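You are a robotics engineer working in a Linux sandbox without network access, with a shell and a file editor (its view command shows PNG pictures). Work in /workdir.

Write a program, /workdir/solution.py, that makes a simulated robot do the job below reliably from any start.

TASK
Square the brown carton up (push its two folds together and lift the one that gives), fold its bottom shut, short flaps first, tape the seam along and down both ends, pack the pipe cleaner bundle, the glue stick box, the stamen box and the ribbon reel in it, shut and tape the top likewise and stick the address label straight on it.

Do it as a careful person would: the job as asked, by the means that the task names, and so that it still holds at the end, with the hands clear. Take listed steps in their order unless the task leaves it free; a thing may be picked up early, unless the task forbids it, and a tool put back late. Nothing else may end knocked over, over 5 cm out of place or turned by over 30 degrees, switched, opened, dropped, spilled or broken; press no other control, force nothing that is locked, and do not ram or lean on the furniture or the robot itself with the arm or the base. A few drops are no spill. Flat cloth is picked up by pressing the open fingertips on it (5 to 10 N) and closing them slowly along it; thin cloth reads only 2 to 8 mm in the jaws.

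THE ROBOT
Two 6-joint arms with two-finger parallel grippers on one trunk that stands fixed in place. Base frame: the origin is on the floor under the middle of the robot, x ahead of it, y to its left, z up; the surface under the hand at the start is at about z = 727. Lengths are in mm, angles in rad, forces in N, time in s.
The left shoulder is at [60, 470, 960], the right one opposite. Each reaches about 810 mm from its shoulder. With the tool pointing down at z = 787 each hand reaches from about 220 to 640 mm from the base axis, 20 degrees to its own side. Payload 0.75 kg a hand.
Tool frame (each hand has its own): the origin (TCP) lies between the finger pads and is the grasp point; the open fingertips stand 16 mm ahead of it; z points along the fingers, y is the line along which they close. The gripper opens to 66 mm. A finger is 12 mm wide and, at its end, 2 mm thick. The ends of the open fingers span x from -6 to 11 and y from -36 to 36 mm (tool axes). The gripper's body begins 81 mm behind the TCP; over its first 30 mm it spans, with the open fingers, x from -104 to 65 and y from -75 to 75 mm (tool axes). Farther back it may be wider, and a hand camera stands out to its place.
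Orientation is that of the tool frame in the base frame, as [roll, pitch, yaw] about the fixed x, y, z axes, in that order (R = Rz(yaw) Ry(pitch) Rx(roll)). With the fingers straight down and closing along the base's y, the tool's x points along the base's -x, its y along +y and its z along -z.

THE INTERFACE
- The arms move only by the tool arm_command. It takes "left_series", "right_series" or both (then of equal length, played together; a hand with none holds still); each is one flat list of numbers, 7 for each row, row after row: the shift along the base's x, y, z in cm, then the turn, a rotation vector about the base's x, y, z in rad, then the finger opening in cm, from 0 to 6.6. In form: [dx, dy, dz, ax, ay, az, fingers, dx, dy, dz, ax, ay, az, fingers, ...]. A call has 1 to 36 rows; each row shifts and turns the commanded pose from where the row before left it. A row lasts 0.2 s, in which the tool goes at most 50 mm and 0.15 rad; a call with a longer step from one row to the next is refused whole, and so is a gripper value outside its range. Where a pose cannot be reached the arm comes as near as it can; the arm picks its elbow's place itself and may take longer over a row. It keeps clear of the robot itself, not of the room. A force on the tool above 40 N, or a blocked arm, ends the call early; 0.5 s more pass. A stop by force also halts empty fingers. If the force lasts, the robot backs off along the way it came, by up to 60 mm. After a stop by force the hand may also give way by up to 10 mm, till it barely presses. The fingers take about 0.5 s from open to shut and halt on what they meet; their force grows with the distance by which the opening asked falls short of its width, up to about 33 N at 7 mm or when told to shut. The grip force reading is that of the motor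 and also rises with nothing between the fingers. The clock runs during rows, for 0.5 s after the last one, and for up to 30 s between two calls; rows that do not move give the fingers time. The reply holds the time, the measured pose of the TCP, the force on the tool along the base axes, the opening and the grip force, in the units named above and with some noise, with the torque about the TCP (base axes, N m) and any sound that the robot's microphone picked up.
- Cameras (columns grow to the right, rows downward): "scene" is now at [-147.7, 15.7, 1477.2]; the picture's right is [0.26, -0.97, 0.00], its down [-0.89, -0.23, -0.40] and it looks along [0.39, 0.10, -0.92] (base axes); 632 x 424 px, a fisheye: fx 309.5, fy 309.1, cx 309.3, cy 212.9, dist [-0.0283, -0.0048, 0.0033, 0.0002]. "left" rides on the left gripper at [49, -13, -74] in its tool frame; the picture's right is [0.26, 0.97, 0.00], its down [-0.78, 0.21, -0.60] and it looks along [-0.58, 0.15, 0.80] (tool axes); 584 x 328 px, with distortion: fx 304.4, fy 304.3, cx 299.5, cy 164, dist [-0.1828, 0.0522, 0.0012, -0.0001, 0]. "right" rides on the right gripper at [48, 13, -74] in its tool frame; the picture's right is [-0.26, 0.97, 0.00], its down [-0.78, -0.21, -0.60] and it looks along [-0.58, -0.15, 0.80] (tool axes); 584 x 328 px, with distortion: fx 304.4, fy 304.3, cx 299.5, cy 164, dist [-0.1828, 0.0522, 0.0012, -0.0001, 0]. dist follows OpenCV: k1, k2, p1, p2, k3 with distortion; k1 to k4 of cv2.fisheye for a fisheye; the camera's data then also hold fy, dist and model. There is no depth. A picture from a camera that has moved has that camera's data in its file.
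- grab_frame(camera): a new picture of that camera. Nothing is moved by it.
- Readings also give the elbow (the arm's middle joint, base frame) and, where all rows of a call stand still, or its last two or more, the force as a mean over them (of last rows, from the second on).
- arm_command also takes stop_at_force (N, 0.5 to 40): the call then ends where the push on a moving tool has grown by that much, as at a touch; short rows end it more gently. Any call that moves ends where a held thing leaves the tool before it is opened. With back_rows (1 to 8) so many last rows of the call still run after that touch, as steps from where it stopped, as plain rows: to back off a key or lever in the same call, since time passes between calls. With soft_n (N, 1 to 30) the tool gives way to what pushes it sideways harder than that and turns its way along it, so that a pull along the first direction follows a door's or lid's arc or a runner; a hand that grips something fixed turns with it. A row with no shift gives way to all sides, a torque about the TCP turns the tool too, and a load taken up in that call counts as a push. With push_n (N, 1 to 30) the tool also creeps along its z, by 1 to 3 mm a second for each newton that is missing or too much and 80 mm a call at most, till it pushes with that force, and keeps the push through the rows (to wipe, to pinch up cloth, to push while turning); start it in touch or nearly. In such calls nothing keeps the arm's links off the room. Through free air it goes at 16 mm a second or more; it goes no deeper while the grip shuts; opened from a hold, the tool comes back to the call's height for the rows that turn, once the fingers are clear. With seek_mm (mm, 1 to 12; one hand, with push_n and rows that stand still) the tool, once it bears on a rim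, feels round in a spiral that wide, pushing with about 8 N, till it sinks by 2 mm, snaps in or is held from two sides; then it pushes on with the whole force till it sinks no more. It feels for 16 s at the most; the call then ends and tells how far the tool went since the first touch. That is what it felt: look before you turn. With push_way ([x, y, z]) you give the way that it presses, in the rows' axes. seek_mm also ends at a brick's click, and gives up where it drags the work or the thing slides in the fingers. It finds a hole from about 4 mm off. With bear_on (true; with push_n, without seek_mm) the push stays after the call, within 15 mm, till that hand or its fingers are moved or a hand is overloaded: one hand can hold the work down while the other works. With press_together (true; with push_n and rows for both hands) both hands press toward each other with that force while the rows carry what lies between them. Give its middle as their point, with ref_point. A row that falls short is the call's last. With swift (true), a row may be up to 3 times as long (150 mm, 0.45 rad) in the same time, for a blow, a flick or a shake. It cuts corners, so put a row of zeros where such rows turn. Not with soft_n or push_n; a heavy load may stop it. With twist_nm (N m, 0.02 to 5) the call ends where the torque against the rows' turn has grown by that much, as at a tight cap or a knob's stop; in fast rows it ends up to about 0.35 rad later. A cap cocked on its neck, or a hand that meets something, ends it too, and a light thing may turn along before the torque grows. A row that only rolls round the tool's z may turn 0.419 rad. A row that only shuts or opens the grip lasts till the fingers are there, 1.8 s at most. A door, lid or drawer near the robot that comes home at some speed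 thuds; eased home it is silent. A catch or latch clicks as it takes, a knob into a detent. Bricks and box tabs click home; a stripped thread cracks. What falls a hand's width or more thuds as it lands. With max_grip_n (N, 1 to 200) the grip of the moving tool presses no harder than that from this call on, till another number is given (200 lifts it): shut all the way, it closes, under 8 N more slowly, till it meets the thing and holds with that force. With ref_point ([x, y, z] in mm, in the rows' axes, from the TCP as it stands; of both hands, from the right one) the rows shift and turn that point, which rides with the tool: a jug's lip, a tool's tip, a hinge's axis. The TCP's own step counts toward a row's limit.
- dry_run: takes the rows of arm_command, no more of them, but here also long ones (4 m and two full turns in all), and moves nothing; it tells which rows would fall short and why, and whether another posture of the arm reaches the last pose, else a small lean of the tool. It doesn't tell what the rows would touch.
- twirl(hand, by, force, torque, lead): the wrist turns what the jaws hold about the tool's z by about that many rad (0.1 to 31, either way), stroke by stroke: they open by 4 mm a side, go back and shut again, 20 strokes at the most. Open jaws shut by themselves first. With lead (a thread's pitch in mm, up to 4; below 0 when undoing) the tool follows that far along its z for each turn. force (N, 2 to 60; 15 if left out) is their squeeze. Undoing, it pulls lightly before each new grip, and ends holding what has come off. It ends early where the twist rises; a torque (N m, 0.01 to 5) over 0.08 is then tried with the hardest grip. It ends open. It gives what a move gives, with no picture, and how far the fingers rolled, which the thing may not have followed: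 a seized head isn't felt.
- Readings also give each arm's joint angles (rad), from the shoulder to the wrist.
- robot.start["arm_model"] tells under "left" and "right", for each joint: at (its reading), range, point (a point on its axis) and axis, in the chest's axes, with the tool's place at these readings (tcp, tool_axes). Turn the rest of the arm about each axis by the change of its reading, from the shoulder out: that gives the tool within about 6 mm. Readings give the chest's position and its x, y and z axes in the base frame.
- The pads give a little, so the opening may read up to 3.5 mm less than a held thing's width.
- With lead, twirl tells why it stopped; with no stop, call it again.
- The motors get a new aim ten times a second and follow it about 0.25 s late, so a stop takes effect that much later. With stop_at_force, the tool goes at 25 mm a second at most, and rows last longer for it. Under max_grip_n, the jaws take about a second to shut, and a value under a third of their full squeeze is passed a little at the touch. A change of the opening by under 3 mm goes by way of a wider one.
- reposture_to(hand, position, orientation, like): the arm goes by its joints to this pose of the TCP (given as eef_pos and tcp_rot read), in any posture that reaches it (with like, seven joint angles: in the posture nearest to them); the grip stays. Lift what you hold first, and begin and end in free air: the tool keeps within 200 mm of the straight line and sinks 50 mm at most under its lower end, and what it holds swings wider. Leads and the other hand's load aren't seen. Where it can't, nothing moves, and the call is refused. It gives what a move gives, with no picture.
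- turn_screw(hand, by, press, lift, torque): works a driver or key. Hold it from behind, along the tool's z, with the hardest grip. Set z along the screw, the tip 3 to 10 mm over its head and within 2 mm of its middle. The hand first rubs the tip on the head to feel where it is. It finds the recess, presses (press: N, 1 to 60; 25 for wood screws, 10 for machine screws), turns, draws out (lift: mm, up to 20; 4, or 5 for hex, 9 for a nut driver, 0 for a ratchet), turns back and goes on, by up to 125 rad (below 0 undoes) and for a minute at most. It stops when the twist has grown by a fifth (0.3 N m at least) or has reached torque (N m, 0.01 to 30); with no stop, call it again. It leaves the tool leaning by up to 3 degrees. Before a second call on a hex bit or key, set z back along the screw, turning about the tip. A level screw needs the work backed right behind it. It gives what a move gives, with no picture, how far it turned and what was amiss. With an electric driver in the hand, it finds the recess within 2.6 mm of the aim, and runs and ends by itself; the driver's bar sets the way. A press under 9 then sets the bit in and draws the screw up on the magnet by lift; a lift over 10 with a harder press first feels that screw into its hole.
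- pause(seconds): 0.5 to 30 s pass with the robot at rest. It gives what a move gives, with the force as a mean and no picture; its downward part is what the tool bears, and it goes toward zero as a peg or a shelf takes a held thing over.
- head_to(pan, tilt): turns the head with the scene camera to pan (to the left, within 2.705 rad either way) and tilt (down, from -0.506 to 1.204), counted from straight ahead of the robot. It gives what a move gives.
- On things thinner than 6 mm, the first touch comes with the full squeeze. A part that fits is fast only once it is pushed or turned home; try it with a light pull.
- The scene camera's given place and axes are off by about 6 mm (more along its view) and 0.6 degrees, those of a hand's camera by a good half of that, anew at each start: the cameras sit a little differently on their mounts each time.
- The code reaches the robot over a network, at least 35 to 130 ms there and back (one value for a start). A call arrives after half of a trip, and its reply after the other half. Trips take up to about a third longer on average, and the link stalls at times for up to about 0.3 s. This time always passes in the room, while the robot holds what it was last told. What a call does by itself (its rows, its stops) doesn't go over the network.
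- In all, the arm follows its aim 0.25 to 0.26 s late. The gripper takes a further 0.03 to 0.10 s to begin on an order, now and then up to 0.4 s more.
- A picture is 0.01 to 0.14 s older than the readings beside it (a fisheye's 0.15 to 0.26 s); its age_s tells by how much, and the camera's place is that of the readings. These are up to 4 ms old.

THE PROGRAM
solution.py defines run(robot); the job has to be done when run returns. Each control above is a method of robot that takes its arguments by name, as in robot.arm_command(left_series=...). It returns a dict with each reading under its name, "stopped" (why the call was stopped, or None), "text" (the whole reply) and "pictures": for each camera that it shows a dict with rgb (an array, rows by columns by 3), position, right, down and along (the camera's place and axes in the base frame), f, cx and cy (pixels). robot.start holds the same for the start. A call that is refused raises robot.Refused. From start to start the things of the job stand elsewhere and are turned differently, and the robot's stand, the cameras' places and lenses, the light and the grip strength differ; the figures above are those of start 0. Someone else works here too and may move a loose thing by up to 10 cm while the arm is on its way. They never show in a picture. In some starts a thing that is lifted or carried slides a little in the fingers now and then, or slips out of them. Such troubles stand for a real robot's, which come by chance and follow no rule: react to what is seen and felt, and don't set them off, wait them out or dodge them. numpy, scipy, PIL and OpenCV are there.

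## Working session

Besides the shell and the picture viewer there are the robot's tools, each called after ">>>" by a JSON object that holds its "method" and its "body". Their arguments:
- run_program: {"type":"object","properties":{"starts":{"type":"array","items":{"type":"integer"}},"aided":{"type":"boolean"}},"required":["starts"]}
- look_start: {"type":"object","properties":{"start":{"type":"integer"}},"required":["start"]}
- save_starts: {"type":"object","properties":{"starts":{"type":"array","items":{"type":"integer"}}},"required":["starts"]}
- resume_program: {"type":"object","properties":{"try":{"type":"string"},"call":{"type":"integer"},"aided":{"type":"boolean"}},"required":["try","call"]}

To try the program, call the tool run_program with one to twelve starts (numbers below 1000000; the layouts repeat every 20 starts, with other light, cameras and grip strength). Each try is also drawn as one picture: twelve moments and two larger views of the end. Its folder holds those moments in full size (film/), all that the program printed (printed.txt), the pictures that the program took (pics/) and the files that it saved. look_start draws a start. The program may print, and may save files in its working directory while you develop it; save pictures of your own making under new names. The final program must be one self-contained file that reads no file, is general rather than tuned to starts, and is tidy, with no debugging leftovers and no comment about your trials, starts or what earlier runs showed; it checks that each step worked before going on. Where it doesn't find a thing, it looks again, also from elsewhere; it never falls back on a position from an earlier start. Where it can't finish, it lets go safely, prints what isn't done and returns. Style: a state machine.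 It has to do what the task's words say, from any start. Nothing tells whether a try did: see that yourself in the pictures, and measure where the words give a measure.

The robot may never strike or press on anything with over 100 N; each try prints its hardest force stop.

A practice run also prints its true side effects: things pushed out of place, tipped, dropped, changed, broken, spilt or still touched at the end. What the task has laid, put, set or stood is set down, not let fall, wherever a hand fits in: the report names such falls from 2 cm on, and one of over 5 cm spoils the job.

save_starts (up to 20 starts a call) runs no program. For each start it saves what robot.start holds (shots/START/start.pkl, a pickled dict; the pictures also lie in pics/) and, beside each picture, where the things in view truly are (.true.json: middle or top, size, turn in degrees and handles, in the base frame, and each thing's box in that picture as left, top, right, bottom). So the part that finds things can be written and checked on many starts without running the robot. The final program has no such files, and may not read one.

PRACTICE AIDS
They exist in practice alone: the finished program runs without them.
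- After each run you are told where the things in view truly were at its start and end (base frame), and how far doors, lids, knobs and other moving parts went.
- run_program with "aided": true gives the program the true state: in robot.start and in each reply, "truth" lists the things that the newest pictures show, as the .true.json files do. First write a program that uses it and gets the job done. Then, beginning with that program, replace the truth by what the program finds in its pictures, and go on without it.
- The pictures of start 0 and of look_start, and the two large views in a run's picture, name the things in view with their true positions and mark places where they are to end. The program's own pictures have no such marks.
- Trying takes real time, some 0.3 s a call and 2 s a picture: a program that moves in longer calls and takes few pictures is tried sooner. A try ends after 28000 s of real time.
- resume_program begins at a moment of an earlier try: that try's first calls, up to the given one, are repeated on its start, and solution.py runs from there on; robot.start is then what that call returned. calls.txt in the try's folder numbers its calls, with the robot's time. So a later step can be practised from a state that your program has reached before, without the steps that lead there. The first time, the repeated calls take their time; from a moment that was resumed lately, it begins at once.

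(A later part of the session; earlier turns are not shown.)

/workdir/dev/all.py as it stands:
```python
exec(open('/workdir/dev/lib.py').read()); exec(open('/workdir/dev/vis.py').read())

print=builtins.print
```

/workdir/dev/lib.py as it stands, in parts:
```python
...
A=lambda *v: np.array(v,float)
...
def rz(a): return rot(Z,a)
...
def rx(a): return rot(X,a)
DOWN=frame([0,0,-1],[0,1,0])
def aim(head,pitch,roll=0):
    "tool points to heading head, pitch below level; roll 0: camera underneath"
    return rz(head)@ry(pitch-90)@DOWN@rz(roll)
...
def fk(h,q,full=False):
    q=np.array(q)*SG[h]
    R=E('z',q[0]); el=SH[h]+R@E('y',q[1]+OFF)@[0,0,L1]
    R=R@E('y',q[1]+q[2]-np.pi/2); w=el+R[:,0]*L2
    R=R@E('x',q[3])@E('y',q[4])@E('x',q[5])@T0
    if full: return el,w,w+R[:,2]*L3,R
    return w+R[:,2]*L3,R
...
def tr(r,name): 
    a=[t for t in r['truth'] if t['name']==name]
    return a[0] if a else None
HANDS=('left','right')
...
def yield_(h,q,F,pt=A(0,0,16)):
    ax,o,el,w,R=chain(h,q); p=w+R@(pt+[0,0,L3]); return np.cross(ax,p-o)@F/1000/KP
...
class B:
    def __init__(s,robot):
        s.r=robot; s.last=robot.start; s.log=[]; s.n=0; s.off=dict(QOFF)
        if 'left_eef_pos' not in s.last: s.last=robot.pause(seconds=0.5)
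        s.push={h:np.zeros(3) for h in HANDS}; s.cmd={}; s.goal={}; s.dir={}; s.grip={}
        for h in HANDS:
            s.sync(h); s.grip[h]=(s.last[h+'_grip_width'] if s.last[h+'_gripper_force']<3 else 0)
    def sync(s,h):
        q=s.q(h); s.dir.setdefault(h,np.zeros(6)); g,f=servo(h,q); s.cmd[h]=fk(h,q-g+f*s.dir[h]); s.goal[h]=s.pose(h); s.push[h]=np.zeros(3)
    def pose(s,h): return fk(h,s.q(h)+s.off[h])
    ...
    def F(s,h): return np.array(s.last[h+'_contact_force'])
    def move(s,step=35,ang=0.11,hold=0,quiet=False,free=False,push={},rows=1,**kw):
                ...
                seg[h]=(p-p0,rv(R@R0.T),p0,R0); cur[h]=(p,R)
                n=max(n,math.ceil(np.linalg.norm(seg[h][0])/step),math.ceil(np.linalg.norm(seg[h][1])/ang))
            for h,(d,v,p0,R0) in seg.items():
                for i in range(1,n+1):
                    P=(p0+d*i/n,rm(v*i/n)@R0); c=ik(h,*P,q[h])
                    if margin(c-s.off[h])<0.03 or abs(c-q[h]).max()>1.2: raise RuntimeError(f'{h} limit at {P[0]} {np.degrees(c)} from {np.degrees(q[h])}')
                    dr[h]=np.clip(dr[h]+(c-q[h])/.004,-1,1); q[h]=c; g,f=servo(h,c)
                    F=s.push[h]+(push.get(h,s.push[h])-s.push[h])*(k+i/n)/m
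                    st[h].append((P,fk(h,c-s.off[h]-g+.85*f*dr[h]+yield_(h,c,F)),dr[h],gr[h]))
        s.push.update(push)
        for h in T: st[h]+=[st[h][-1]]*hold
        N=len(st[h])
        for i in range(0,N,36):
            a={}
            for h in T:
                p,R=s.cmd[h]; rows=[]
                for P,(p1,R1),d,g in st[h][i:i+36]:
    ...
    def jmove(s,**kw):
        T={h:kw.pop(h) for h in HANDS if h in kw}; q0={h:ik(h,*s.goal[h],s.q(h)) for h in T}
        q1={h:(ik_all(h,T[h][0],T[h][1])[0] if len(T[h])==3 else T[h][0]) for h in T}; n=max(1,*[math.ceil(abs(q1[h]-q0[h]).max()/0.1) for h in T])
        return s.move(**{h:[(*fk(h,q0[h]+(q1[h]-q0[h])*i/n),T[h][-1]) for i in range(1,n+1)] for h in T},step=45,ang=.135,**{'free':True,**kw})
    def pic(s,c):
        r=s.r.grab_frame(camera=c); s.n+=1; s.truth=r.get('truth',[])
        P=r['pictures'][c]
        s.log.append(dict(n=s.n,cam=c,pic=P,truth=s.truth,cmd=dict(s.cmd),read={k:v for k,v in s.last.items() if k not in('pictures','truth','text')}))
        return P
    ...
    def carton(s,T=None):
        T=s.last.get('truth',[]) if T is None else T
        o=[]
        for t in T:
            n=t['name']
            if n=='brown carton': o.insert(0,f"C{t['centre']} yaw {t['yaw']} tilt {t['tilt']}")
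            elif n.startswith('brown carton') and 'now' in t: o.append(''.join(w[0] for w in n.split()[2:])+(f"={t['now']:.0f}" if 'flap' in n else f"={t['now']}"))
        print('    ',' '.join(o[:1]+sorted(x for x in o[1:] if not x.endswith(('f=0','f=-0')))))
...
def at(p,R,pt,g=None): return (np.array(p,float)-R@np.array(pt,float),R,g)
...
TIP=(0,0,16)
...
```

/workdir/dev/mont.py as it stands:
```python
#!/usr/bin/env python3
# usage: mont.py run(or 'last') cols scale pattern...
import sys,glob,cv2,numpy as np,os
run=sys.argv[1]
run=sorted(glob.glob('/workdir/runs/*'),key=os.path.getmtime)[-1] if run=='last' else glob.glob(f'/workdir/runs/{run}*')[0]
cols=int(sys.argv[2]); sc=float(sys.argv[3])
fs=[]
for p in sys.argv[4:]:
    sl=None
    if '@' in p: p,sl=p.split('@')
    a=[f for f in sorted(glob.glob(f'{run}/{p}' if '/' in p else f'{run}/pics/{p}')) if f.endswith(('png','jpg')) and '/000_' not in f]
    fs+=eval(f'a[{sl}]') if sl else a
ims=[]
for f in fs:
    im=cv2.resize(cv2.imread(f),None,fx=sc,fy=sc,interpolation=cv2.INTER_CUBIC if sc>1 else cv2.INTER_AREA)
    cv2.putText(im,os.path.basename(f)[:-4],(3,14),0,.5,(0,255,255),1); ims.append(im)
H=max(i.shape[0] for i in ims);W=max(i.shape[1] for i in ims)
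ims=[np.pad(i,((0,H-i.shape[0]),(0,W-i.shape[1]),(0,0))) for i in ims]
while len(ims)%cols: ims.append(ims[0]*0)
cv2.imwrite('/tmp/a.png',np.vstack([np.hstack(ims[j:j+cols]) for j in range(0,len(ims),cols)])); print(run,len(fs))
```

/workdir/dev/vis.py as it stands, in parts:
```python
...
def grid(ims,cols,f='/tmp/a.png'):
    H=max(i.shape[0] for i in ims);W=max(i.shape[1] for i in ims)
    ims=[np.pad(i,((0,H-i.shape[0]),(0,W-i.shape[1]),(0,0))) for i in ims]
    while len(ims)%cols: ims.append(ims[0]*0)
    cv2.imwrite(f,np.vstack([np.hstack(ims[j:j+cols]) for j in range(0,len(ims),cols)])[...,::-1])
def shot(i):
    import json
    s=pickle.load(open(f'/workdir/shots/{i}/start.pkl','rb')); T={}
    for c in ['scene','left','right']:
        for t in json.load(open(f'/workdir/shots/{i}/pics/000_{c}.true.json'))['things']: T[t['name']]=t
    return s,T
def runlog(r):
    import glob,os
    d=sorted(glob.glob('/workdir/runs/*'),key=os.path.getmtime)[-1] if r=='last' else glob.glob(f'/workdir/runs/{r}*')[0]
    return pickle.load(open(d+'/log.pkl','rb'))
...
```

View /tmp/a.png

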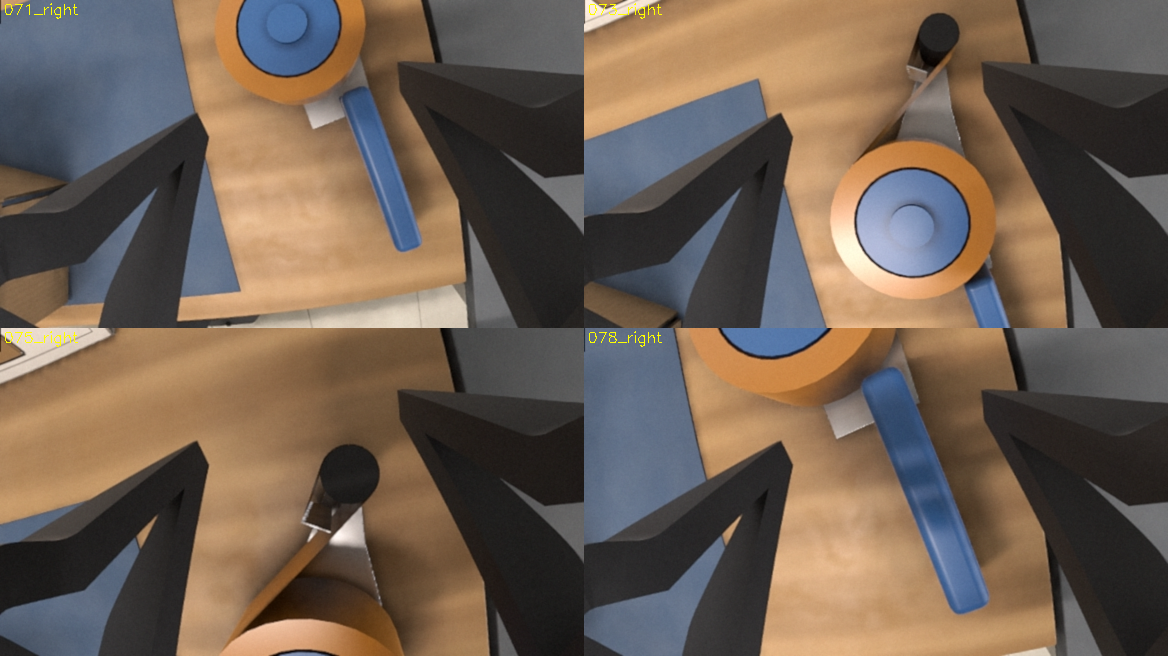

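```bash
cd /workdir && cat > /tmp/t.py <<'E'
exec(open('/workdir/dev/all.py').read())
L=runlog('021')
ims=[]
for l in L[-4:]:
    print([t for t in l['truth'] if 'carton' not in t['name']])
a=L[-2]['pic']['rgb'][100:300,230:420]; b_=L[-3]['pic']['rgb'][0:160,280:420]
grid([cv2.resize(a,None,fx=3.2,fy=3.2,interpolation=cv2.INTER_CUBIC),cv2.resize(b_,None,fx=4,fy=4,interpolation=cv2.INTER_CUBIC)],2)
E
python3 /tmp/t.py; ls runs/002_start0/pics runs/003_start0/pics runs/004_start12/pics | grep png | tr '\n' ' '; tail -5 runs/023_start16/calls.txt | cut -c1-200
```

```text
[{'name': 'pipe cleaner bundle', 'centre': [383.0, 83.0, 737.0], 'size': [138.0, 37.0, 25.0], 'yaw': 0.0, 'tilt': 0, 'foot_top_z': [725.0, 750.0]}, {'name': 'glue stick box', 'centre': [363.0, 155.0, 734.0], 'size': [105.0, 34.0, 18.0], 'yaw': -2.0, 'tilt': 0, 'foot_top_z': [725.0, 743.0]}, {'name': 'stamen box', 'centre': [376.0, 247.0, 739.0], 'size': [48.0, 48.0, 28.0], 'yaw': -163.0, 'tilt': 0, 'foot_top_z': [725.0, 753.0]}, {'name': 'ribbon reel', 'centre': [488.0, 140.0, 737.0], 'size': [50.0, 50.0, 25.0], 'yaw': 92.0, 'tilt': 0, 'foot_top_z': [725.0, 750.0]}, {'name': 'address label', 'centre': [556.0, 145.0, 800.0], 'size': [62.0, 90.0, 0.0], 'yaw': -90.0, 'tilt': 0, 'foot_top_z': [799.0, 801.0]}, {'name': 'blue tape gun', 'centre': [462.0, -511.0, 754.0], 'size': [307.0, 125.0, 58.0], 'yaw': 9.0, 'tilt': 0, 'foot_top_z': [725.0, 783.0], 'handles': [[373.0, -543.0, 754.0]]}]
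[{'name': 'pipe cleaner bundle', 'centre': [383.0, 83.0, 737.0], 'size': [138.0, 37.0, 25.0], 'yaw': 0.0, 'tilt': 0, 'foot_top_z': [725.0, 750.0]}, {'name': 'glue stick box', 'centre': [363.0, 155.0, 734.0], 'size': [105.0, 34.0, 18.0], 'yaw': -2.0, 'tilt': 0, 'foot_top_z': [725.0, 743.0]}, {'name': 'stamen box', 'centre': [376.0, 247.0, 739.0], 'size': [48.0, 48.0, 28.0], 'yaw': -163.0, 'tilt': 0, 'foot_top_z': [725.0, 753.0]}, {'name': 'ribbon reel', 'centre': [488.0, 140.0, 737.0], 'size': [50.0, 50.0, 25.0], 'yaw': 92.0, 'tilt': 0, 'foot_top_z': [725.0, 750.0]}, {'name': 'address label', 'centre': [556.0, 145.0, 800.0], 'size': [62.0, 90.0, 0.0], 'yaw': -90.0, 'tilt': 0, 'foot_top_z': [799.0, 801.0]}, {'name': 'blue tape gun', 'centre': [462.0, -511.0, 754.0], 'size': [307.0, 125.0, 58.0], 'yaw': 9.0, 'tilt': 0, 'foot_top_z': [725.0, 783.0], 'handles': [[373.0, -543.0, 754.0]]}]
[{'name': 'pipe cleaner bundle', 'centre': [383.0, 83.0, 737.0], 'size': [138.0, 37.0, 25.0], 'yaw': 0.0, 'tilt': 0, 'foot_top_z': [725.0, 750.0]}, {'name': 'glue stick box', 'centre': [363.0, 155.0, 734.0], 'size': [105.0, 34.0, 18.0], 'yaw': -2.0, 'tilt': 0, 'foot_top_z': [725.0, 743.0]}, {'name': 'stamen box', 'centre': [376.0, 247.0, 739.0], 'size': [48.0, 48.0, 28.0], 'yaw': -163.0, 'tilt': 0, 'foot_top_z': [725.0, 753.0]}, {'name': 'ribbon reel', 'centre': [488.0, 140.0, 737.0], 'size': [50.0, 50.0, 25.0], 'yaw': 92.0, 'tilt': 0, 'foot_top_z': [725.0, 750.0]}, {'name': 'address label', 'centre': [556.0, 145.0, 800.0], 'size': [62.0, 90.0, 0.0], 'yaw': -90.0, 'tilt': 0, 'foot_top_z': [799.0, 801.0]}, {'name': 'blue tape gun', 'centre': [462.0, -511.0, 754.0], 'size': [307.0, 125.0, 58.0], 'yaw': 9.0, 'tilt': 0, 'foot_top_z': [725.0, 783.0], 'handles': [[373.0, -543.0, 754.0]]}]
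[{'name': 'pipe cleaner bundle', 'centre': [383.0, 83.0, 737.0], 'size': [138.0, 37.0, 25.0], 'yaw': 0.0, 'tilt': 0, 'foot_top_z': [725.0, 750.0]}, {'name': 'glue stick box', 'centre': [363.0, 155.0, 734.0], 'size': [105.0, 34.0, 18.0], 'yaw': -2.0, 'tilt': 0, 'foot_top_z': [725.0, 743.0]}, {'name': 'stamen box', 'centre': [376.0, 247.0, 739.0], 'size': [48.0, 48.0, 28.0], 'yaw': -163.0, 'tilt': 0, 'foot_top_z': [725.0, 753.0]}, {'name': 'ribbon reel', 'centre': [488.0, 140.0, 737.0], 'size': [50.0, 50.0, 25.0], 'yaw': 92.0, 'tilt': 0, 'foot_top_z': [725.0, 750.0]}, {'name': 'address label', 'centre': [556.0, 145.0, 800.0], 'size': [62.0, 90.0, 0.0], 'yaw': -90.0, 'tilt': 0, 'foot_top_z': [799.0, 801.0]}, {'name': 'blue tape gun', 'centre': [462.0, -511.0, 754.0], 'size': [307.0, 125.0, 58.0], 'yaw': 9.0, 'tilt': 0, 'foot_top_z': [725.0, 783.0], 'handles': [[373.0, -543.0, 754.0]]}]
000_left.png 000_right.png 000_scene.png 000_left.png 000_right.png 000_scene.png 003_right.png 004_scene.png 006_right.png 009_right.png 015_right.png 017_right.png 019_right.png 000_left.png 000_right.png 000_scene.png 003_right.png 006_right.png 008_right.png 010_right.png 013_right.png 015_right.png 018_right.png 020_right.png 022_right.png 025_right.png 027_right.png 029_right.png 032_left.png 034_left.png 036_left.png 039_left.png 040_scene.png 60 120.0 s arm_command
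61 120.0 s grab_frame
62 122.2 s arm_command
63 123.6 s arm_command
64 123.6 s grab_frame
```

View /tmp/a.png

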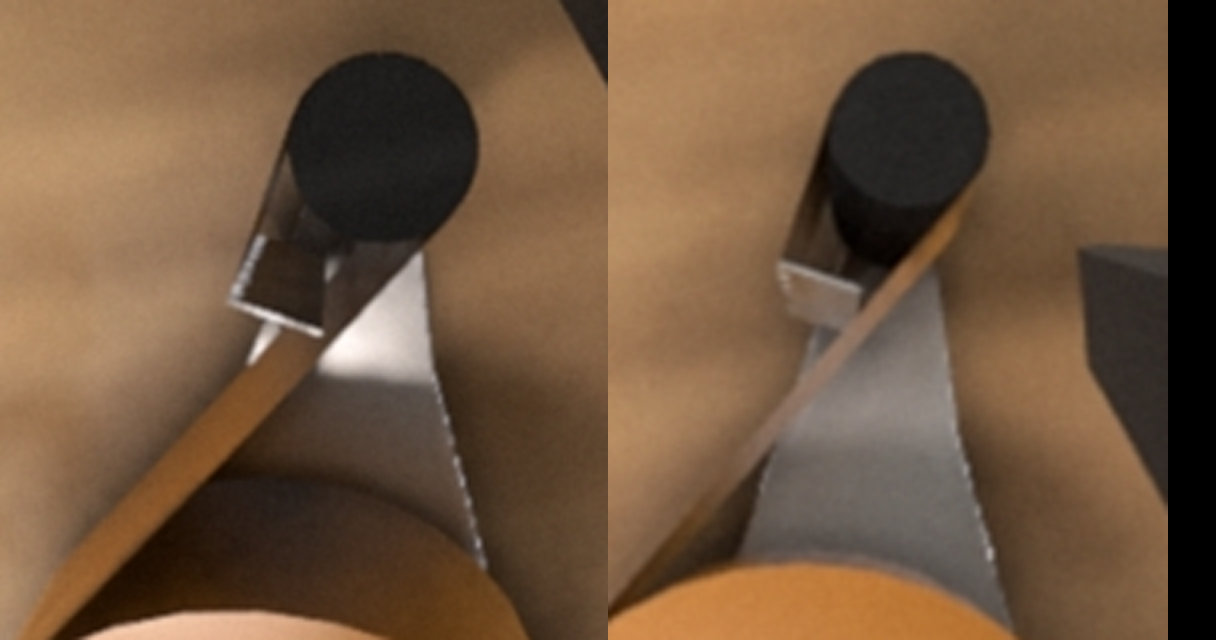

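```bash
cd /workdir
cat >> dev/lib.py <<'E'
def gunp(o,G,g=0,a=-203):
    return (o+G@A(a,31,-6),G@DOWN,g)
def gunR(head,psi):
    "psi>0: handle leans toward the travel"
    return rz(head)@rx(-psi)@np.column_stack([-Z,-Y,-X])
def gun(b):
    t=tr(b.last,'blue tape gun')
    if t:
        p,R=b.pose('right'); print('    gun',t['centre'],t['yaw'],t['tilt'],'in tool',(t['centre']-p)@R,(t['handles'][0]-p)@R if 'handles' in t else '')
def others(b):
    for t in b.last['truth']:
        if 'tape' in t['name'] and 'gun' not in t['name']: print('    ',t)
E
cat > dev/e2.py <<'E'
def main(b):
    def both(c,gap,yw):
        M=rz(yw)
        return dict(left=at(c+M@A(0,106+gap,-25),M@aim(-90,20,180),TIP,66),right=at(c+M@A(0,-106-gap,-25),M@aim(90,20,180),TIP,66))
    def both(c,gap,yw):
        M=rz(yw)
        return dict(left=at(c+M@A(0,106+gap,-25),M@aim(-90,20,0),TIP,66),right=at(c+M@A(0,-106-gap,-25),M@aim(90,20,0),TIP,66))
    c=A(387,-117,853); W=A(387,-190,853)
    b.jmove(**both(c+Z*130,50,-4),quiet=True); b.move(**both(c,30,-4),quiet=True); b.move(**both(c,0,-4),step=8,quiet=True)
    b.move(**both(W,0,0),step=10,quiet=True); b.move(**both(W,40,0),quiet=True); b.move(**both(W+Z*150,50,0),quiet=True); b.carton()
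    G=rz(9.4); o=A(617,-535,754)
    b.jmove(right=gunp(o+Z*110,G,50),quiet=True); b.move(right=gunp(o+Z*45,G,50),free=True,quiet=True); b.move(right=gunp(o,G,50),step=12); gun(b)
    b.move(right=gunp(o,G,0),hold=4); gun(b)
    b.move(right=gunp(o+Z*30,G),step=6); gun(b)
    b.move(right=gunp(o+Z*250,G),step=25); gun(b); b.pic('scene'); b.pic('right')
    b.jmove(right=gunp(W+A(0,-160,50),gunR(0,-15))); gun(b); b.pic('scene'); b.pic('right')
E
cat dev/lib.py dev/e2.py > solution.py; python3 dev/mock.py 023 -v | tail -12
```

```text
left [  43.   44.   93.  112.   49. -135.]
right [ -12.   35.  122.   71.   78. -158.]
left [  42.   25.   93.   92.   45. -108.]
right [ -14.    9.  120.   66.   89. -134.]
right [-11.  13. 114.  -0.  53. -21.]
right [-11.  21. 118.  -0.  42. -22.]
right [-11.  28. 118.  -0.  35. -22.]
right [-11.  28. 118.  -0.  35. -22.]
right [-11.  22. 118.  -0.  40. -22.]
right [-11.   0.  99.  -0.  80. -22.]
right [  15.  -35.  153. -151.   33.  -11.]
mock ok
```

>>> {"method": "resume_program", "body": {"try": "023_start16", "call": 63, "aided": true}}

```text
start 16: the program ran to its end; ended at 156 s after 17 calls; force stops 0; side effects: post gun is still touched; picture: runs/024_start16/film.png
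truly, at the start (base frame, mm): brown carton middle [433.0, -105.0, 729.0], turned -90.0 degrees; pipe cleaner bundle middle [383.0, 82.0, 737.0], turned 0.0 degrees; brown carton inside top [388.0, -105.0, 805.0], turned -90.0 degrees; glue stick box middle [363.0, 155.0, 734.0], turned -2.0 degrees; stamen box middle [376.0, 247.0, 739.0], turned -163.0 degrees; ribbon reel middle [488.0, 140.0, 737.0], turned 92.0 degrees; address label middle [556.0, 145.0, 800.0], turned -90.0 degrees; brown carton front bottom flap middle [344.0, -105.0, 729.0], turned to 0.0 degrees (shut 90.0, open 0.0); brown carton back bottom flap middle [344.0, -255.0, 738.0], turned to 0.0 degrees (shut 90.0, open 0.0); brown carton left bottom flap middle [348.0, -75.0, 735.0], turned to 0.0 degrees (shut 90.0, open 0.0); brown carton back wall middle [433.0, -255.0, 738.0], turned to 178.0 degrees (shut 90.0, open 0.0); brown carton left wall middle [433.0, -75.0, 735.0], turned to 2.0 degrees (shut 90.0, open 0.0); brown carton front top flap middle [522.0, -105.0, 729.0], turned to 0.0 degrees (shut 90.0, open 0.0); brown carton back top flap middle [522.0, -255.0, 738.0], turned to 0.0 degrees (shut 90.0, open 0.0); brown carton left top flap middle [518.0, -75.0, 735.0], turned to 0.0 degrees (shut 90.0, open 0.0); label feeder middle [594.0, 145.0, 762.0], turned -90.0 degrees
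truly, at the end (base frame, mm): brown carton middle [312.0, -190.0, 853.0], turned -90.0 degrees; pipe cleaner bundle middle [383.0, 83.0, 737.0], turned 0.0 degrees; glue stick box middle [363.0, 155.0, 734.0], turned -2.0 degrees; stamen box middle [376.0, 247.0, 739.0], turned -163.0 degrees; ribbon reel middle [488.0, 140.0, 737.0], turned 92.0 degrees; address label middle [556.0, 145.0, 800.0], turned -90.0 degrees; blue tape gun middle [422.0, -435.0, 1031.0], turned 20.0 degrees; brown carton left bottom flap middle [389.0, -122.0, 903.0], turned to 86.4 degrees (shut 90.0, open 0.0); brown carton left wall middle [390.0, -84.0, 853.0], turned to 89.9 degrees (shut 90.0, open 0.0); brown carton front bottom flap middle [338.0, -190.0, 932.0], turned to 44.0 degrees (shut 90.0, open 0.0); brown carton back bottom flap middle [439.0, -191.0, 932.0], turned to 44.2 degrees (shut 90.0, open 0.0); brown carton left top flap middle [390.0, -84.0, 769.0], turned to 0.0 degrees (shut 90.0, open 0.0); brown carton back wall middle [466.0, -191.0, 853.0], turned to 90.1 degrees (shut 90.0, open 0.0); brown carton right bottom flap middle [388.0, -259.0, 903.0], turned to 86.4 degrees (shut 90.0, open 0.0); brown carton right wall middle [388.0, -297.0, 853.0], turned to 89.9 degrees (shut 90.0, open 0.0); brown carton front top flap middle [312.0, -190.0, 765.0], turned to 0.3 degrees (shut 90.0, open 0.0)
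truly, parts that move: brown carton front bottom flap turns from 90 (shut) to 0 (open) degrees: 0 at the start, -0.9 to 90.1 on the way, 44 at the end; brown carton back bottom flap turns from 90 (shut) to 0 (open) degrees: 0 at the start, -0.6 to 90.1 on the way, 44.2 at the end; brown carton left bottom flap turns from 90 (shut) to 0 (open) degrees: 0 at the start, 0 to 91.1 on the way, 86.4 at the end; brown carton back wall turns from 90 (shut) to 0 (open) degrees: 178 at the start, 90 to 178 on the way, 90.1 at the end; brown carton left wall turns from 90 (shut) to 0 (open) degrees: 2 at the start, 2 to 90 on the way, 89.9 at the end; brown carton front top flap turns from 90 (shut) to 0 (open) degrees: 0 at the start, 0 to 1.6 on the way, 0.3 at the end; brown carton back top flap turns from 90 (shut) to 0 (open) degrees: 0 at the start, 0 to 2.6 on the way, 0.9 at the end; brown carton left top flap turns from 90 (shut) to 0 (open) degrees: 0 at the start, 0 to 0 on the way, 0 at the end
```

```bash
cd /workdir && dev/pr; python3 dev/mont.py last 2 1.0 '*.png@-4:'
```

```text
     C[312.0, -190.0, 853.0] yaw -90.0 tilt 90 bbf=44 bw=90.1 fbf=44 lbf=86 lw=89.9 rbf=86 rw=89.9
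#9 144s r [ 412.4 -537.8  747.5] e [ 0.8 -0.2 -0.5] [-0.3 -0.1 -0.1] F [0 0 1] w 50.0
    gun [462.0, -511.0, 754.0] 9.0 0 in tool [-53.2  18.4  -6.5] [39.8  1.2 -6.6]
#10 146s r [ 412.6 -537.8  747.5] e [ 1.  -0.2 -0.5] [-0.3 -0.2  0.1] F [-1  1  4] w 21.8
    gun [463.0, -513.0, 754.0] 11.0 0 in tool [-53.8  16.1  -6.5] [39.8 -3.7 -6.6]
#11 147s r [ 408.3 -537.1  772.4] e [-3.4  0.5 -5.6] [-0.1  1.   0.1] F [ 3 -1 -7] w 21.8
    gun [460.0, -513.0, 772.0] 10.0 7 in tool [-55.   15.2  -0.5] [38.2 -1.6 -9.9]
#12 150s r [ 409.5 -537.2  990.9] e [-2.1  0.4 -7.1] [-0.2  1.2  0.3] F [ 1  0 -7] w 21.6
    gun [458.0, -515.0, 960.0] 9.0 37 in tool [-52.2  13.7  29.8] [ 23.9  -2.9 -25.6]
#15 156s r [ 393.1 -431.9 1085.3] e [ 0.1  0.6 -5.7] [0.1 0.8 0. ] F [ 5  2 -4] w 21.6
    gun [423.0, -436.0, 1031.0] 20.0 124 in tool [-51.   18.   30.7] [ 24.1  -0.2 -25.4]
/workdir/runs/024_start16 4
```

View /tmp/a.png

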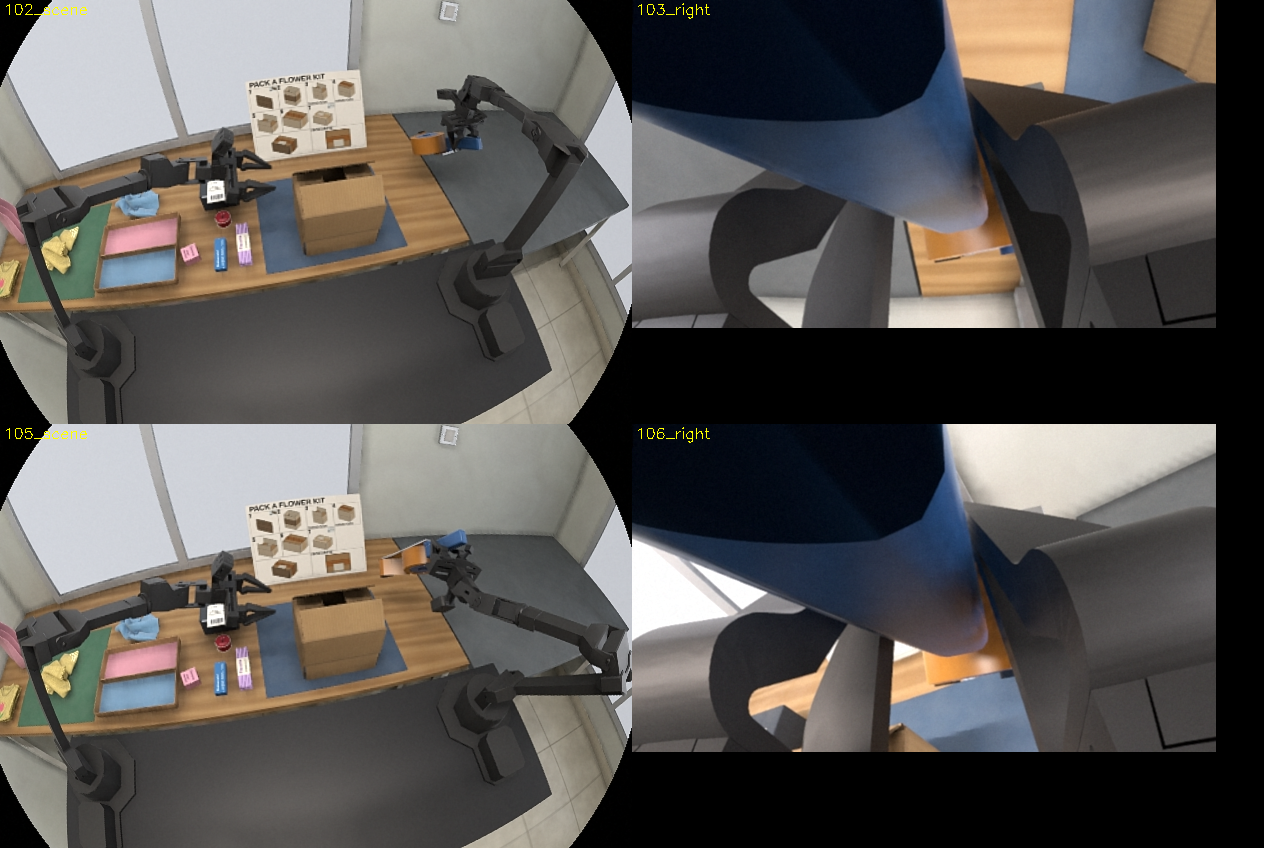

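```bash
cd /workdir
python3 - <<'E'
s=open('/workdir/dev/lib.py').read()
s=s.replace("s.push={h:np.zeros(3) for h in HANDS};","s.push={h:np.zeros(3) for h in HANDS}; s.tip={h:A(0,0,16) for h in HANDS}; s.load={h:(0*Z,0*Z) for h in HANDS};")
s=s.replace("+yield_(h,c,F))","+yield_(h,c,F,s.tip[h])+yield_(h,c,*s.load[h]))")
s=s.replace("s.cmd[h]=fk(h,q-g+f*s.dir[h]);","s.cmd[h]=fk(h,q-g+f*s.dir[h]+yield_(h,q,*s.load[h]));")
s=s.replace("""def gunp(o,G,g=0,a=-203):
    return (o+G@A(a,31,-6),G@DOWN,g)""","""GRASP=[A(-203,31,-6),DOWN]
def gunp(o,G,g=0):
    return (o+G@GRASP[0],G@GRASP[1],g)
def holding(b,w=5):
    b.tip['right']=-GRASP[0]@GRASP[1]; b.load['right']=(w*Z,(A(-125,42,0)-GRASP[0])@GRASP[1])""")
s=s.replace("""print('    gun',t['centre'],t['yaw'],t['tilt'],'in tool',(t['centre']-p)@R,(t['handles'][0]-p)@R if 'handles' in t else '')""",
"""G=R@GRASP[1].T; o=p-G@GRASP[0]; print('    roller',o,'slip',(t['centre']-o)@G-[-149,48.7,0],(t['handles'][0]-o)@G-[-242,31,0] if 'handles' in t else '','tilt',t['tilt'])""")
open('/workdir/dev/lib.py','w').write(s)
E
cat > dev/e2.py <<'E'
def main(b):
    GRASP[:]=[A(-207.6,31,-6.2),aim(0,53.2)]; holding(b); b.sync('right'); b.grip['right']=0
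    c=A(388.5,-190.5,907.5)
    RL=aim(-90,40,0); hold=lambda y,z:at(c+A(0,y,z),RL,TIP,66)
    g=lambda y,z,psi:gunp(c+A(0,y,z),gunR(0,psi))
    def st(**k):
        b.move(**k); gun(b); b.carton(); others(b)
    b.jmove(left=hold(60,100),right=g(-150,60,0),quiet=True); gun(b)
    b.move(left=hold(40,60),right=g(-135,-55,0),free=True,quiet=True); gun(b)
    b.move(left=hold(40,4),step=8,push={'left':-12*Z}); b.carton()
    st(right=g(-120,-55,0),step=4,push={'right':4*Y},hold=2)
    st(right=g(-120,-25,0),step=6,push={'right':4*Y+3*Z}); b.pic('scene')
    st(right=g(-120,0,0),step=6)
    st(right=[g(-116,9,0),g(-107,12.5,0)],step=4,push={'right':3*Y-6*Z})
    st(right=g(-60,12.5,0),step=8); b.pic('scene'); b.pic('left')
E
cat dev/lib.py dev/e2.py > solution.py; python3 dev/mock.py 024 -v | tail -14; tail -2 runs/024*/calls.txt; python3 - <<'E'
exec(open('/workdir/dev/all.py').read())
for i in range(20):
    s,T=shot(i); print(i,T.get('blue tape gun',{}).get('centre'),T.get('blue tape gun',{}).get('yaw'),end='; ')
E
```

```text
left [ 53.  43.  47.  35.  55. -43.]
right [  29.  -28.  110.  -28.   55. -145.]
left [ 54.  47.  44.  36.  51. -45.]
right [  33.  -26.  130.  -46.   38. -121.]
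left [ 54.  51.  53.  41.  46. -53.]
right [  38.  -25.  128.  -48.   39. -113.]
right [  38.  -27.  123.  -43.   43. -119.]
right [  38.  -28.  118.  -40.   46. -124.]
right [  40.  -25.  116.  -41.   51. -125.]
right [  48.  -19.  111.  -45.   56. -116.]
mock ok
79 155.8 s grab_frame
80 155.9 s grab_frame
0 None None; 1 None None; 2 None None; 3 None None; 4 None None; 5 None None; 6 None None; 7 None None; 8 None None; 9 None None; 10 None None; 11 None None; 12 [520.0, -559.0, 754.0] 13.0; 13 None None; 14 None None; 15 None None; 16 None None; 17 None None; 18 None None; 19 None None; 
```

>>> {"method": "resume_program", "body": {"try": "024_start16", "call": 78, "aided": true}}

```text
start 16: the program ran to its end; ended at 174 s after 11 calls; force stops 0; side effects: post carton back bottom is still touched; post carton front bottom is still touched; post gun is still touched; picture: runs/025_start16/film.png
truly, at the start (base frame, mm): brown carton middle [433.0, -105.0, 729.0], turned -90.0 degrees; pipe cleaner bundle middle [383.0, 82.0, 737.0], turned 0.0 degrees; brown carton inside top [388.0, -105.0, 805.0], turned -90.0 degrees; glue stick box middle [363.0, 155.0, 734.0], turned -2.0 degrees; stamen box middle [376.0, 247.0, 739.0], turned -163.0 degrees; ribbon reel middle [488.0, 140.0, 737.0], turned 92.0 degrees; address label middle [556.0, 145.0, 800.0], turned -90.0 degrees; brown carton front bottom flap middle [344.0, -105.0, 729.0], turned to 0.0 degrees (shut 90.0, open 0.0); brown carton back bottom flap middle [344.0, -255.0, 738.0], turned to 0.0 degrees (shut 90.0, open 0.0); brown carton left bottom flap middle [348.0, -75.0, 735.0], turned to 0.0 degrees (shut 90.0, open 0.0); brown carton back wall middle [433.0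, -255.0, 738.0], turned to 178.0 degrees (shut 90.0, open 0.0); brown carton left wall middle [433.0, -75.0, 735.0], turned to 2.0 degrees (shut 90.0, open 0.0); brown carton front top flap middle [522.0, -105.0, 729.0], turned to 0.0 degrees (shut 90.0, open 0.0); brown carton back top flap middle [522.0, -255.0, 738.0], turned to 0.0 degrees (shut 90.0, open 0.0); brown carton left top flap middle [518.0, -75.0, 735.0], turned to 0.0 degrees (shut 90.0, open 0.0); label feeder middle [594.0, 145.0, 762.0], turned -90.0 degrees
truly, at the end (base frame, mm): brown carton middle [311.0, -190.0, 853.0], turned -90.0 degrees; pipe cleaner bundle middle [383.0, 83.0, 737.0], turned 0.0 degrees; brown carton inside top [388.0, -190.0, 898.0], turned -90.0 degrees; glue stick box middle [363.0, 155.0, 734.0], turned -2.0 degrees; stamen box middle [376.0, 247.0, 739.0], turned -163.0 degrees; ribbon reel middle [488.0, 140.0, 737.0], turned 92.0 degrees; address label middle [556.0, 145.0, 800.0], turned -90.0 degrees; brown carton left bottom flap middle [388.0, -122.0, 900.0], turned to 90.0 degrees (shut 90.0, open 0.0); brown carton front bottom flap middle [349.0, -190.0, 904.0], turned to 90.3 degrees (shut 90.0, open 0.0); brown carton back bottom flap middle [427.0, -191.0, 904.0], turned to 90.3 degrees (shut 90.0, open 0.0); brown carton left wall middle [389.0, -84.0, 853.0], turned to 89.9 degrees (shut 90.0, open 0.0); blue tape gun middle [380.0, -291.0, 1059.0], turned 155.0 degrees; brown carton right bottom flap middle [387.0, -259.0, 900.0], turned to 90.0 degrees (shut 90.0, open 0.0); brown carton left top flap middle [389.0, -84.0, 768.0], turned to 0.0 degrees (shut 90.0, open 0.0); brown carton right wall middle [387.0, -297.0, 853.0], turned to 89.9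 degrees (shut 90.0, open 0.0); brown carton front top flap middle [312.0, -190.0, 765.0], turned to 1.2 degrees (shut 90.0, open 0.0)
truly, parts that move: brown carton front bottom flap turns from 90 (shut) to 0 (open) degrees: 0 at the start, 0 to 90.3 on the way, 90.3 at the end; brown carton back bottom flap turns from 90 (shut) to 0 (open) degrees: 0 at the start, 0 to 90.3 on the way, 90.3 at the end; brown carton left bottom flap turns from 90 (shut) to 0 (open) degrees: 0 at the start, 0 to 90 on the way, 90 at the end; brown carton back wall turns from 90 (shut) to 0 (open) degrees: 178 at the start, 90 to 178 on the way, 90.1 at the end; brown carton left wall turns from 90 (shut) to 0 (open) degrees: 2 at the start, 2 to 90 on the way, 89.9 at the end; brown carton front top flap turns from 90 (shut) to 0 (open) degrees: 0 at the start, 0 to 1.2 on the way, 1.2 at the end; brown carton back top flap turns from 90 (shut) to 0 (open) degrees: 0 at the start, 0 to 0 on the way, 0 at the end; brown carton left top flap turns from 90 (shut) to 0 (open) degrees: 0 at the start, 0 to 0 on the way, 0 at the end
```

```bash
cd /workdir && dev/pr; python3 dev/mont.py last 2 1.0 '*.png@-3:'
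```

```text
    roller [ 381.4 -336.5  962.2] slip [0.9 1.9 2.8] [1.  2.1 0.8] tilt 88
    roller [ 387.1 -321.1  851.3] slip [0.9 0.9 2.6] [0.  0.8 1.4] tilt 89
#3 165s l [ 384.  -137.6  922.5] e [-4.5  0.6  0.7] [ 0.1  0.5 -0.6] F [ 2 -2 18] w 66.1
     C[311.0, -190.0, 853.0] yaw -90.0 tilt 90 bbf=90 bw=90.1 fbf=90 ftf=1 lbf=90 lw=89.9 rbf=90
   TEXT ['heard: rip']
#4 167s r [ 393.8 -334.4 1058.8] e [-0.9  7.1 -1.3] [-0.3  0.1  1.8] F [-3 -7 -6] w 21.8
    roller [ 386.4 -304.7  851. ] slip [0.3 3.3 2.2] [ 0.2 -0.5  0.7] tilt 89
     C[311.0, -190.0, 853.0] yaw -90.0 tilt 90 bbf=90 bw=90.1 fbf=90 ftf=1 lbf=90 lw=89.9 rbf=90
   TEXT ['heard: rip']
#5 168s r [ 393.9 -333.  1093. ] e [-0.8  8.5  2.9] [ 0.8 -0.7  1.8] F [ 1 -3 -7] w 22.0
    roller [ 389.1 -299.4  885.7] slip [-0.   4.8  2.1] [ 0.3 -0.7  1.3] tilt 90
     C[311.0, -190.0, 853.0] yaw -90.0 tilt 90 bbf=90 bw=90.1 fbf=90 ftf=1 lbf=90 lw=89.9 rbf=90
   TEXT ['heard: rip']
#7 170s r [ 391.6 -325.3 1120.8] e [-3.1 16.2  5.7] [ 4.9 -1.2  1.1] F [ 0  0 -7] w 21.6
    roller [ 389.  -276.7  916.6] slip [1.6 2.1 1. ] [0.9 0.6 1.7] tilt 92
     C[311.0, -190.0, 853.0] yaw -90.0 tilt 90 bbf=90 bw=90.1 fbf=90 ftf=1 lbf=90 lw=89.9 rbf=90
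#8 172s r [ 390.1 -319.1 1119.4] e [-4.6  9.4 -8.2] [1.9 1.3 0.5] F [-2 -3 -6] w 21.6
    roller [ 378.8 -281.5  913.1] slip [1.4 2.1 0.7] [1.9 0.7 1.7] tilt 89
     C[311.0, -190.0, 853.0] yaw -90.0 tilt 90 bbf=90 bw=90.1 fbf=90 ftf=1 lbf=90 lw=89.9 rbf=90
#9 173s r [ 388.5 -272.4 1119.7] e [-6.2  9.1 -7.9] [1.7 1.4 0.7] F [-2 -3 -5] w 21.6
    roller [ 377.  -235.5  913.3] slip [1.7 2.5 1.1] [2.2 0.5 1.1] tilt 89
     C[311.0, -190.0, 853.0] yaw -90.0 tilt 90 bbf=90 bw=90.1 fbf=90 ftf=1 lbf=90 lw=89.9 rbf=90
/workdir/runs/025_start16 3
```

View /tmp/a.png

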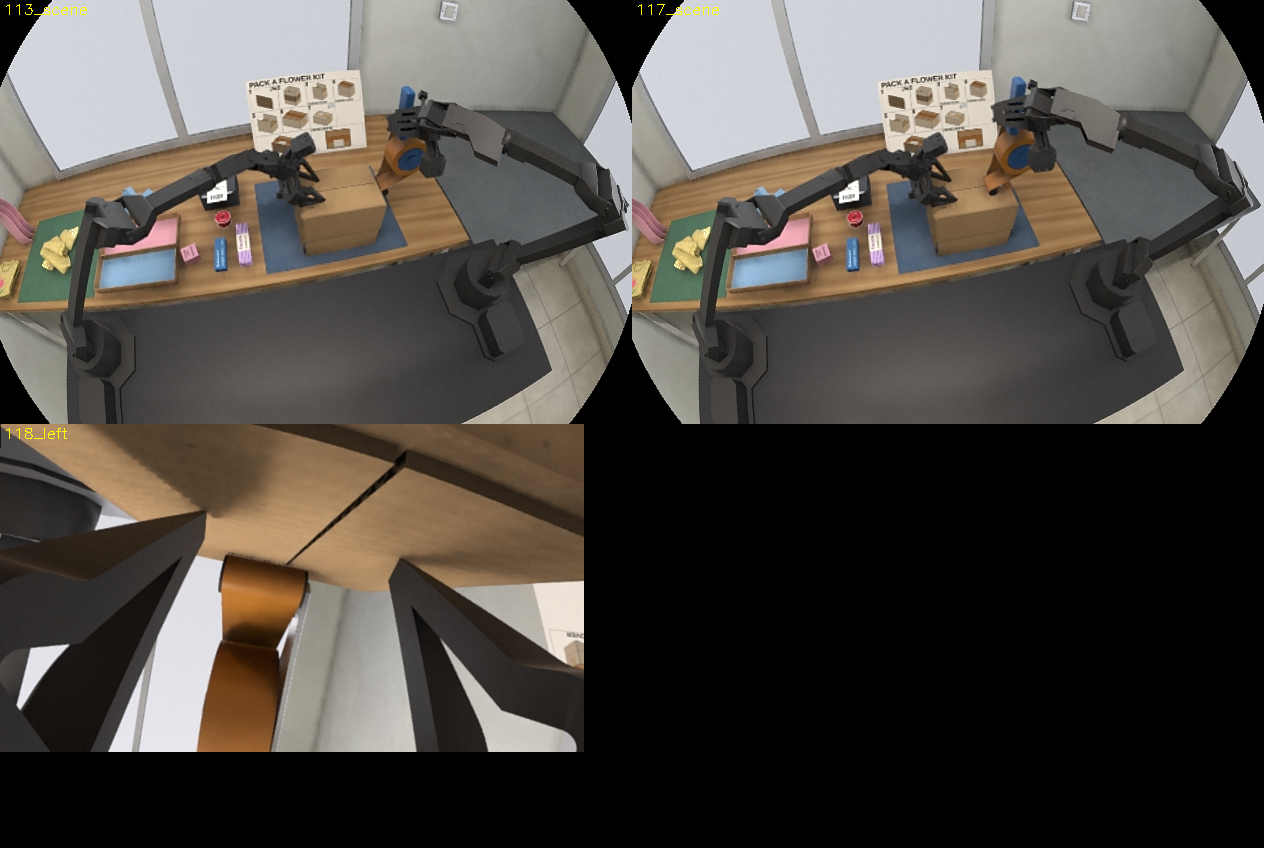

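```bash
cd /workdir && ls runs/025*/film; python3 - <<'E'
import cv2,glob,numpy as np
d='/workdir/runs/025_start16/'
f=cv2.imread(d+'film.png'); print(f.shape)
fs=sorted(glob.glob(d+'film/*')); print(cv2.imread(fs[0]).shape)
a=[cv2.resize(cv2.imread(d+f'pics/{n}_scene.png')[120:250,320:440],None,fx=4,fy=4,interpolation=cv2.INTER_CUBIC) for n in(113,117)]
h=f.shape[0]; e=f[int(h*.55):]; e=cv2.resize(e,(960,int(e.shape[0]*960/e.shape[1])))
cv2.imwrite('/tmp/a.png',np.vstack([np.hstack(a),e]))
E
```

```text
00_122s.png
01_130s.png
02_130s.png
03_137s.png
04_146s.png
05_156s.png
06_156s.png
07_165s.png
08_168s.png
09_173s.png
10_173s.png
11_174s.png
(1000, 1280, 3)
(400, 640, 3)
```

View /tmp/a.png

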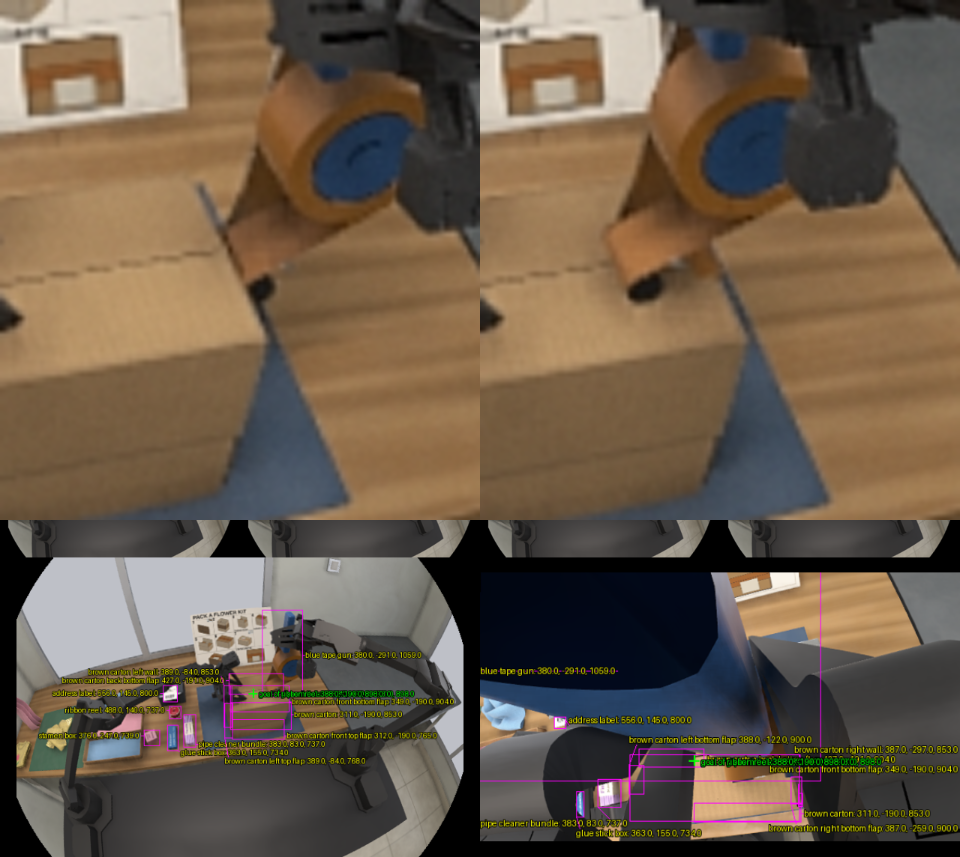

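```bash
cd /workdir
cat > dev/e2.py <<'E'
def main(b):
    GRASP[:]=[A(-207.6,31,-6.2),aim(0,53.2)]; holding(b); b.grip['right']=0
    c=A(388.5,-190.5,907.5)
    RL=aim(-90,40,0); hold=lambda y,z,R=RL:at(c+A(0,y,z),R,TIP,66)
    g=lambda y,z,psi:gunp(c+A(0,y,z),gunR(0,psi))
    b.cmd=CMD; b.goal={'left':hold(40,4)[:2],'right':g(-60,12.5,0)[:2]}; b.push={'left':-12*Z,'right':3*Y-6*Z}
    def st(**k):
        b.move(quiet=True,**k); print(b.F('right')); gun(b); b.carton(); others(b)
    st(right=g(-20,12.5,0),step=8,push={'right':1.5*Y-5*Z})
    R2=aim(-90,10,0)
    st(left=hold(40,30),push={'left':0*Z},step=8)
    b.move(left=[hold(130,40),hold(140,-30,R2),hold(107,-30,R2)],quiet=True)
    st(left=hold(30,-30,R2),right=g(-20,12.5,25),push={'left':-4*Y},step=8)
    t=tr(b.last,'brown carton'); c[1]=t['centre'][1] if 'MOCK' not in globals() else -265
    b.move(left=[hold(200,-30,R2),at(c+A(40,330,-20),aim(-90,-5,0),TIP,66)],push={'left':0*Y},quiet=True)
    st(right=g(95,12.5,48),step=8); b.pic('scene')
    st(right=[g(107,12.5,48),g(116,9,48),g(120,0,48),g(120,-12,48)],step=4,push={'right':-1.5*Y-2*Z})
    st(right=g(120,-45,48),step=6); b.pic('scene')
    for psi in(38,28,18):
        st(right=g(122,-47,psi),step=6)
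    st(right=g(140,-60,18),step=6,push={'right':0*Y}); b.pic('scene')
    st(right=[g(160,-40,10),g(160,60,0),g(-50,80,0)],step=20); b.pic('scene')
E
cat > dev/mk <<'E'
#!/bin/bash
# mk RUN : build solution with the commanded pose of that run's last log entry
cd /workdir
python3 - $1 > /tmp/cmd.py <<'P'
import sys,pickle,glob
L=pickle.load(open(glob.glob(f'/workdir/runs/{sys.argv[1]}*')[0]+'/log.pkl','rb'))[-1]
print('CMD={'+','.join(f"'{h}':(np.array({v[0].tolist()}),np.array({v[1].tolist()}))" for h,v in L['cmd'].items())+'}')
P
cat dev/lib.py /tmp/cmd.py dev/e2.py > solution.py; python3 dev/mock.py $@ | tail -${N:-6}; tail -3 runs/$1*/calls.txt
E
chmod +x dev/mk; dev/mk 025
```

```text
87 173.4 s arm_command
88 173.4 s grab_frame
89 173.5 s grab_frameTraceback (most recent call last):
  File "/workdir/dev/mock.py", line 24, in <module>
    G['main'](B(Mock(*a))); print('mock ok')
    ~~~~~~~~~^^^^^^^^^^^^^
  File "<string>", line 195, in main
  File "<string>", line 186, in st
  File "<string>", line 106, in move
  File "<string>", line 74, in ik
RuntimeError: right out of reach [ 394.7  -11.5 1069.4]
```

```bash
cd /workdir && sed -i 's/hold(30,-30,R2),right=g(-20,12.5,25)/hold(5,-30,R2),right=g(-40,12.5,20)/; s/else -265/else -285/' dev/e2.py && dev/mk 025
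```

```text
mock ok
87 173.4 s arm_command
88 173.4 s grab_frame
89 173.5 s grab_frame
```

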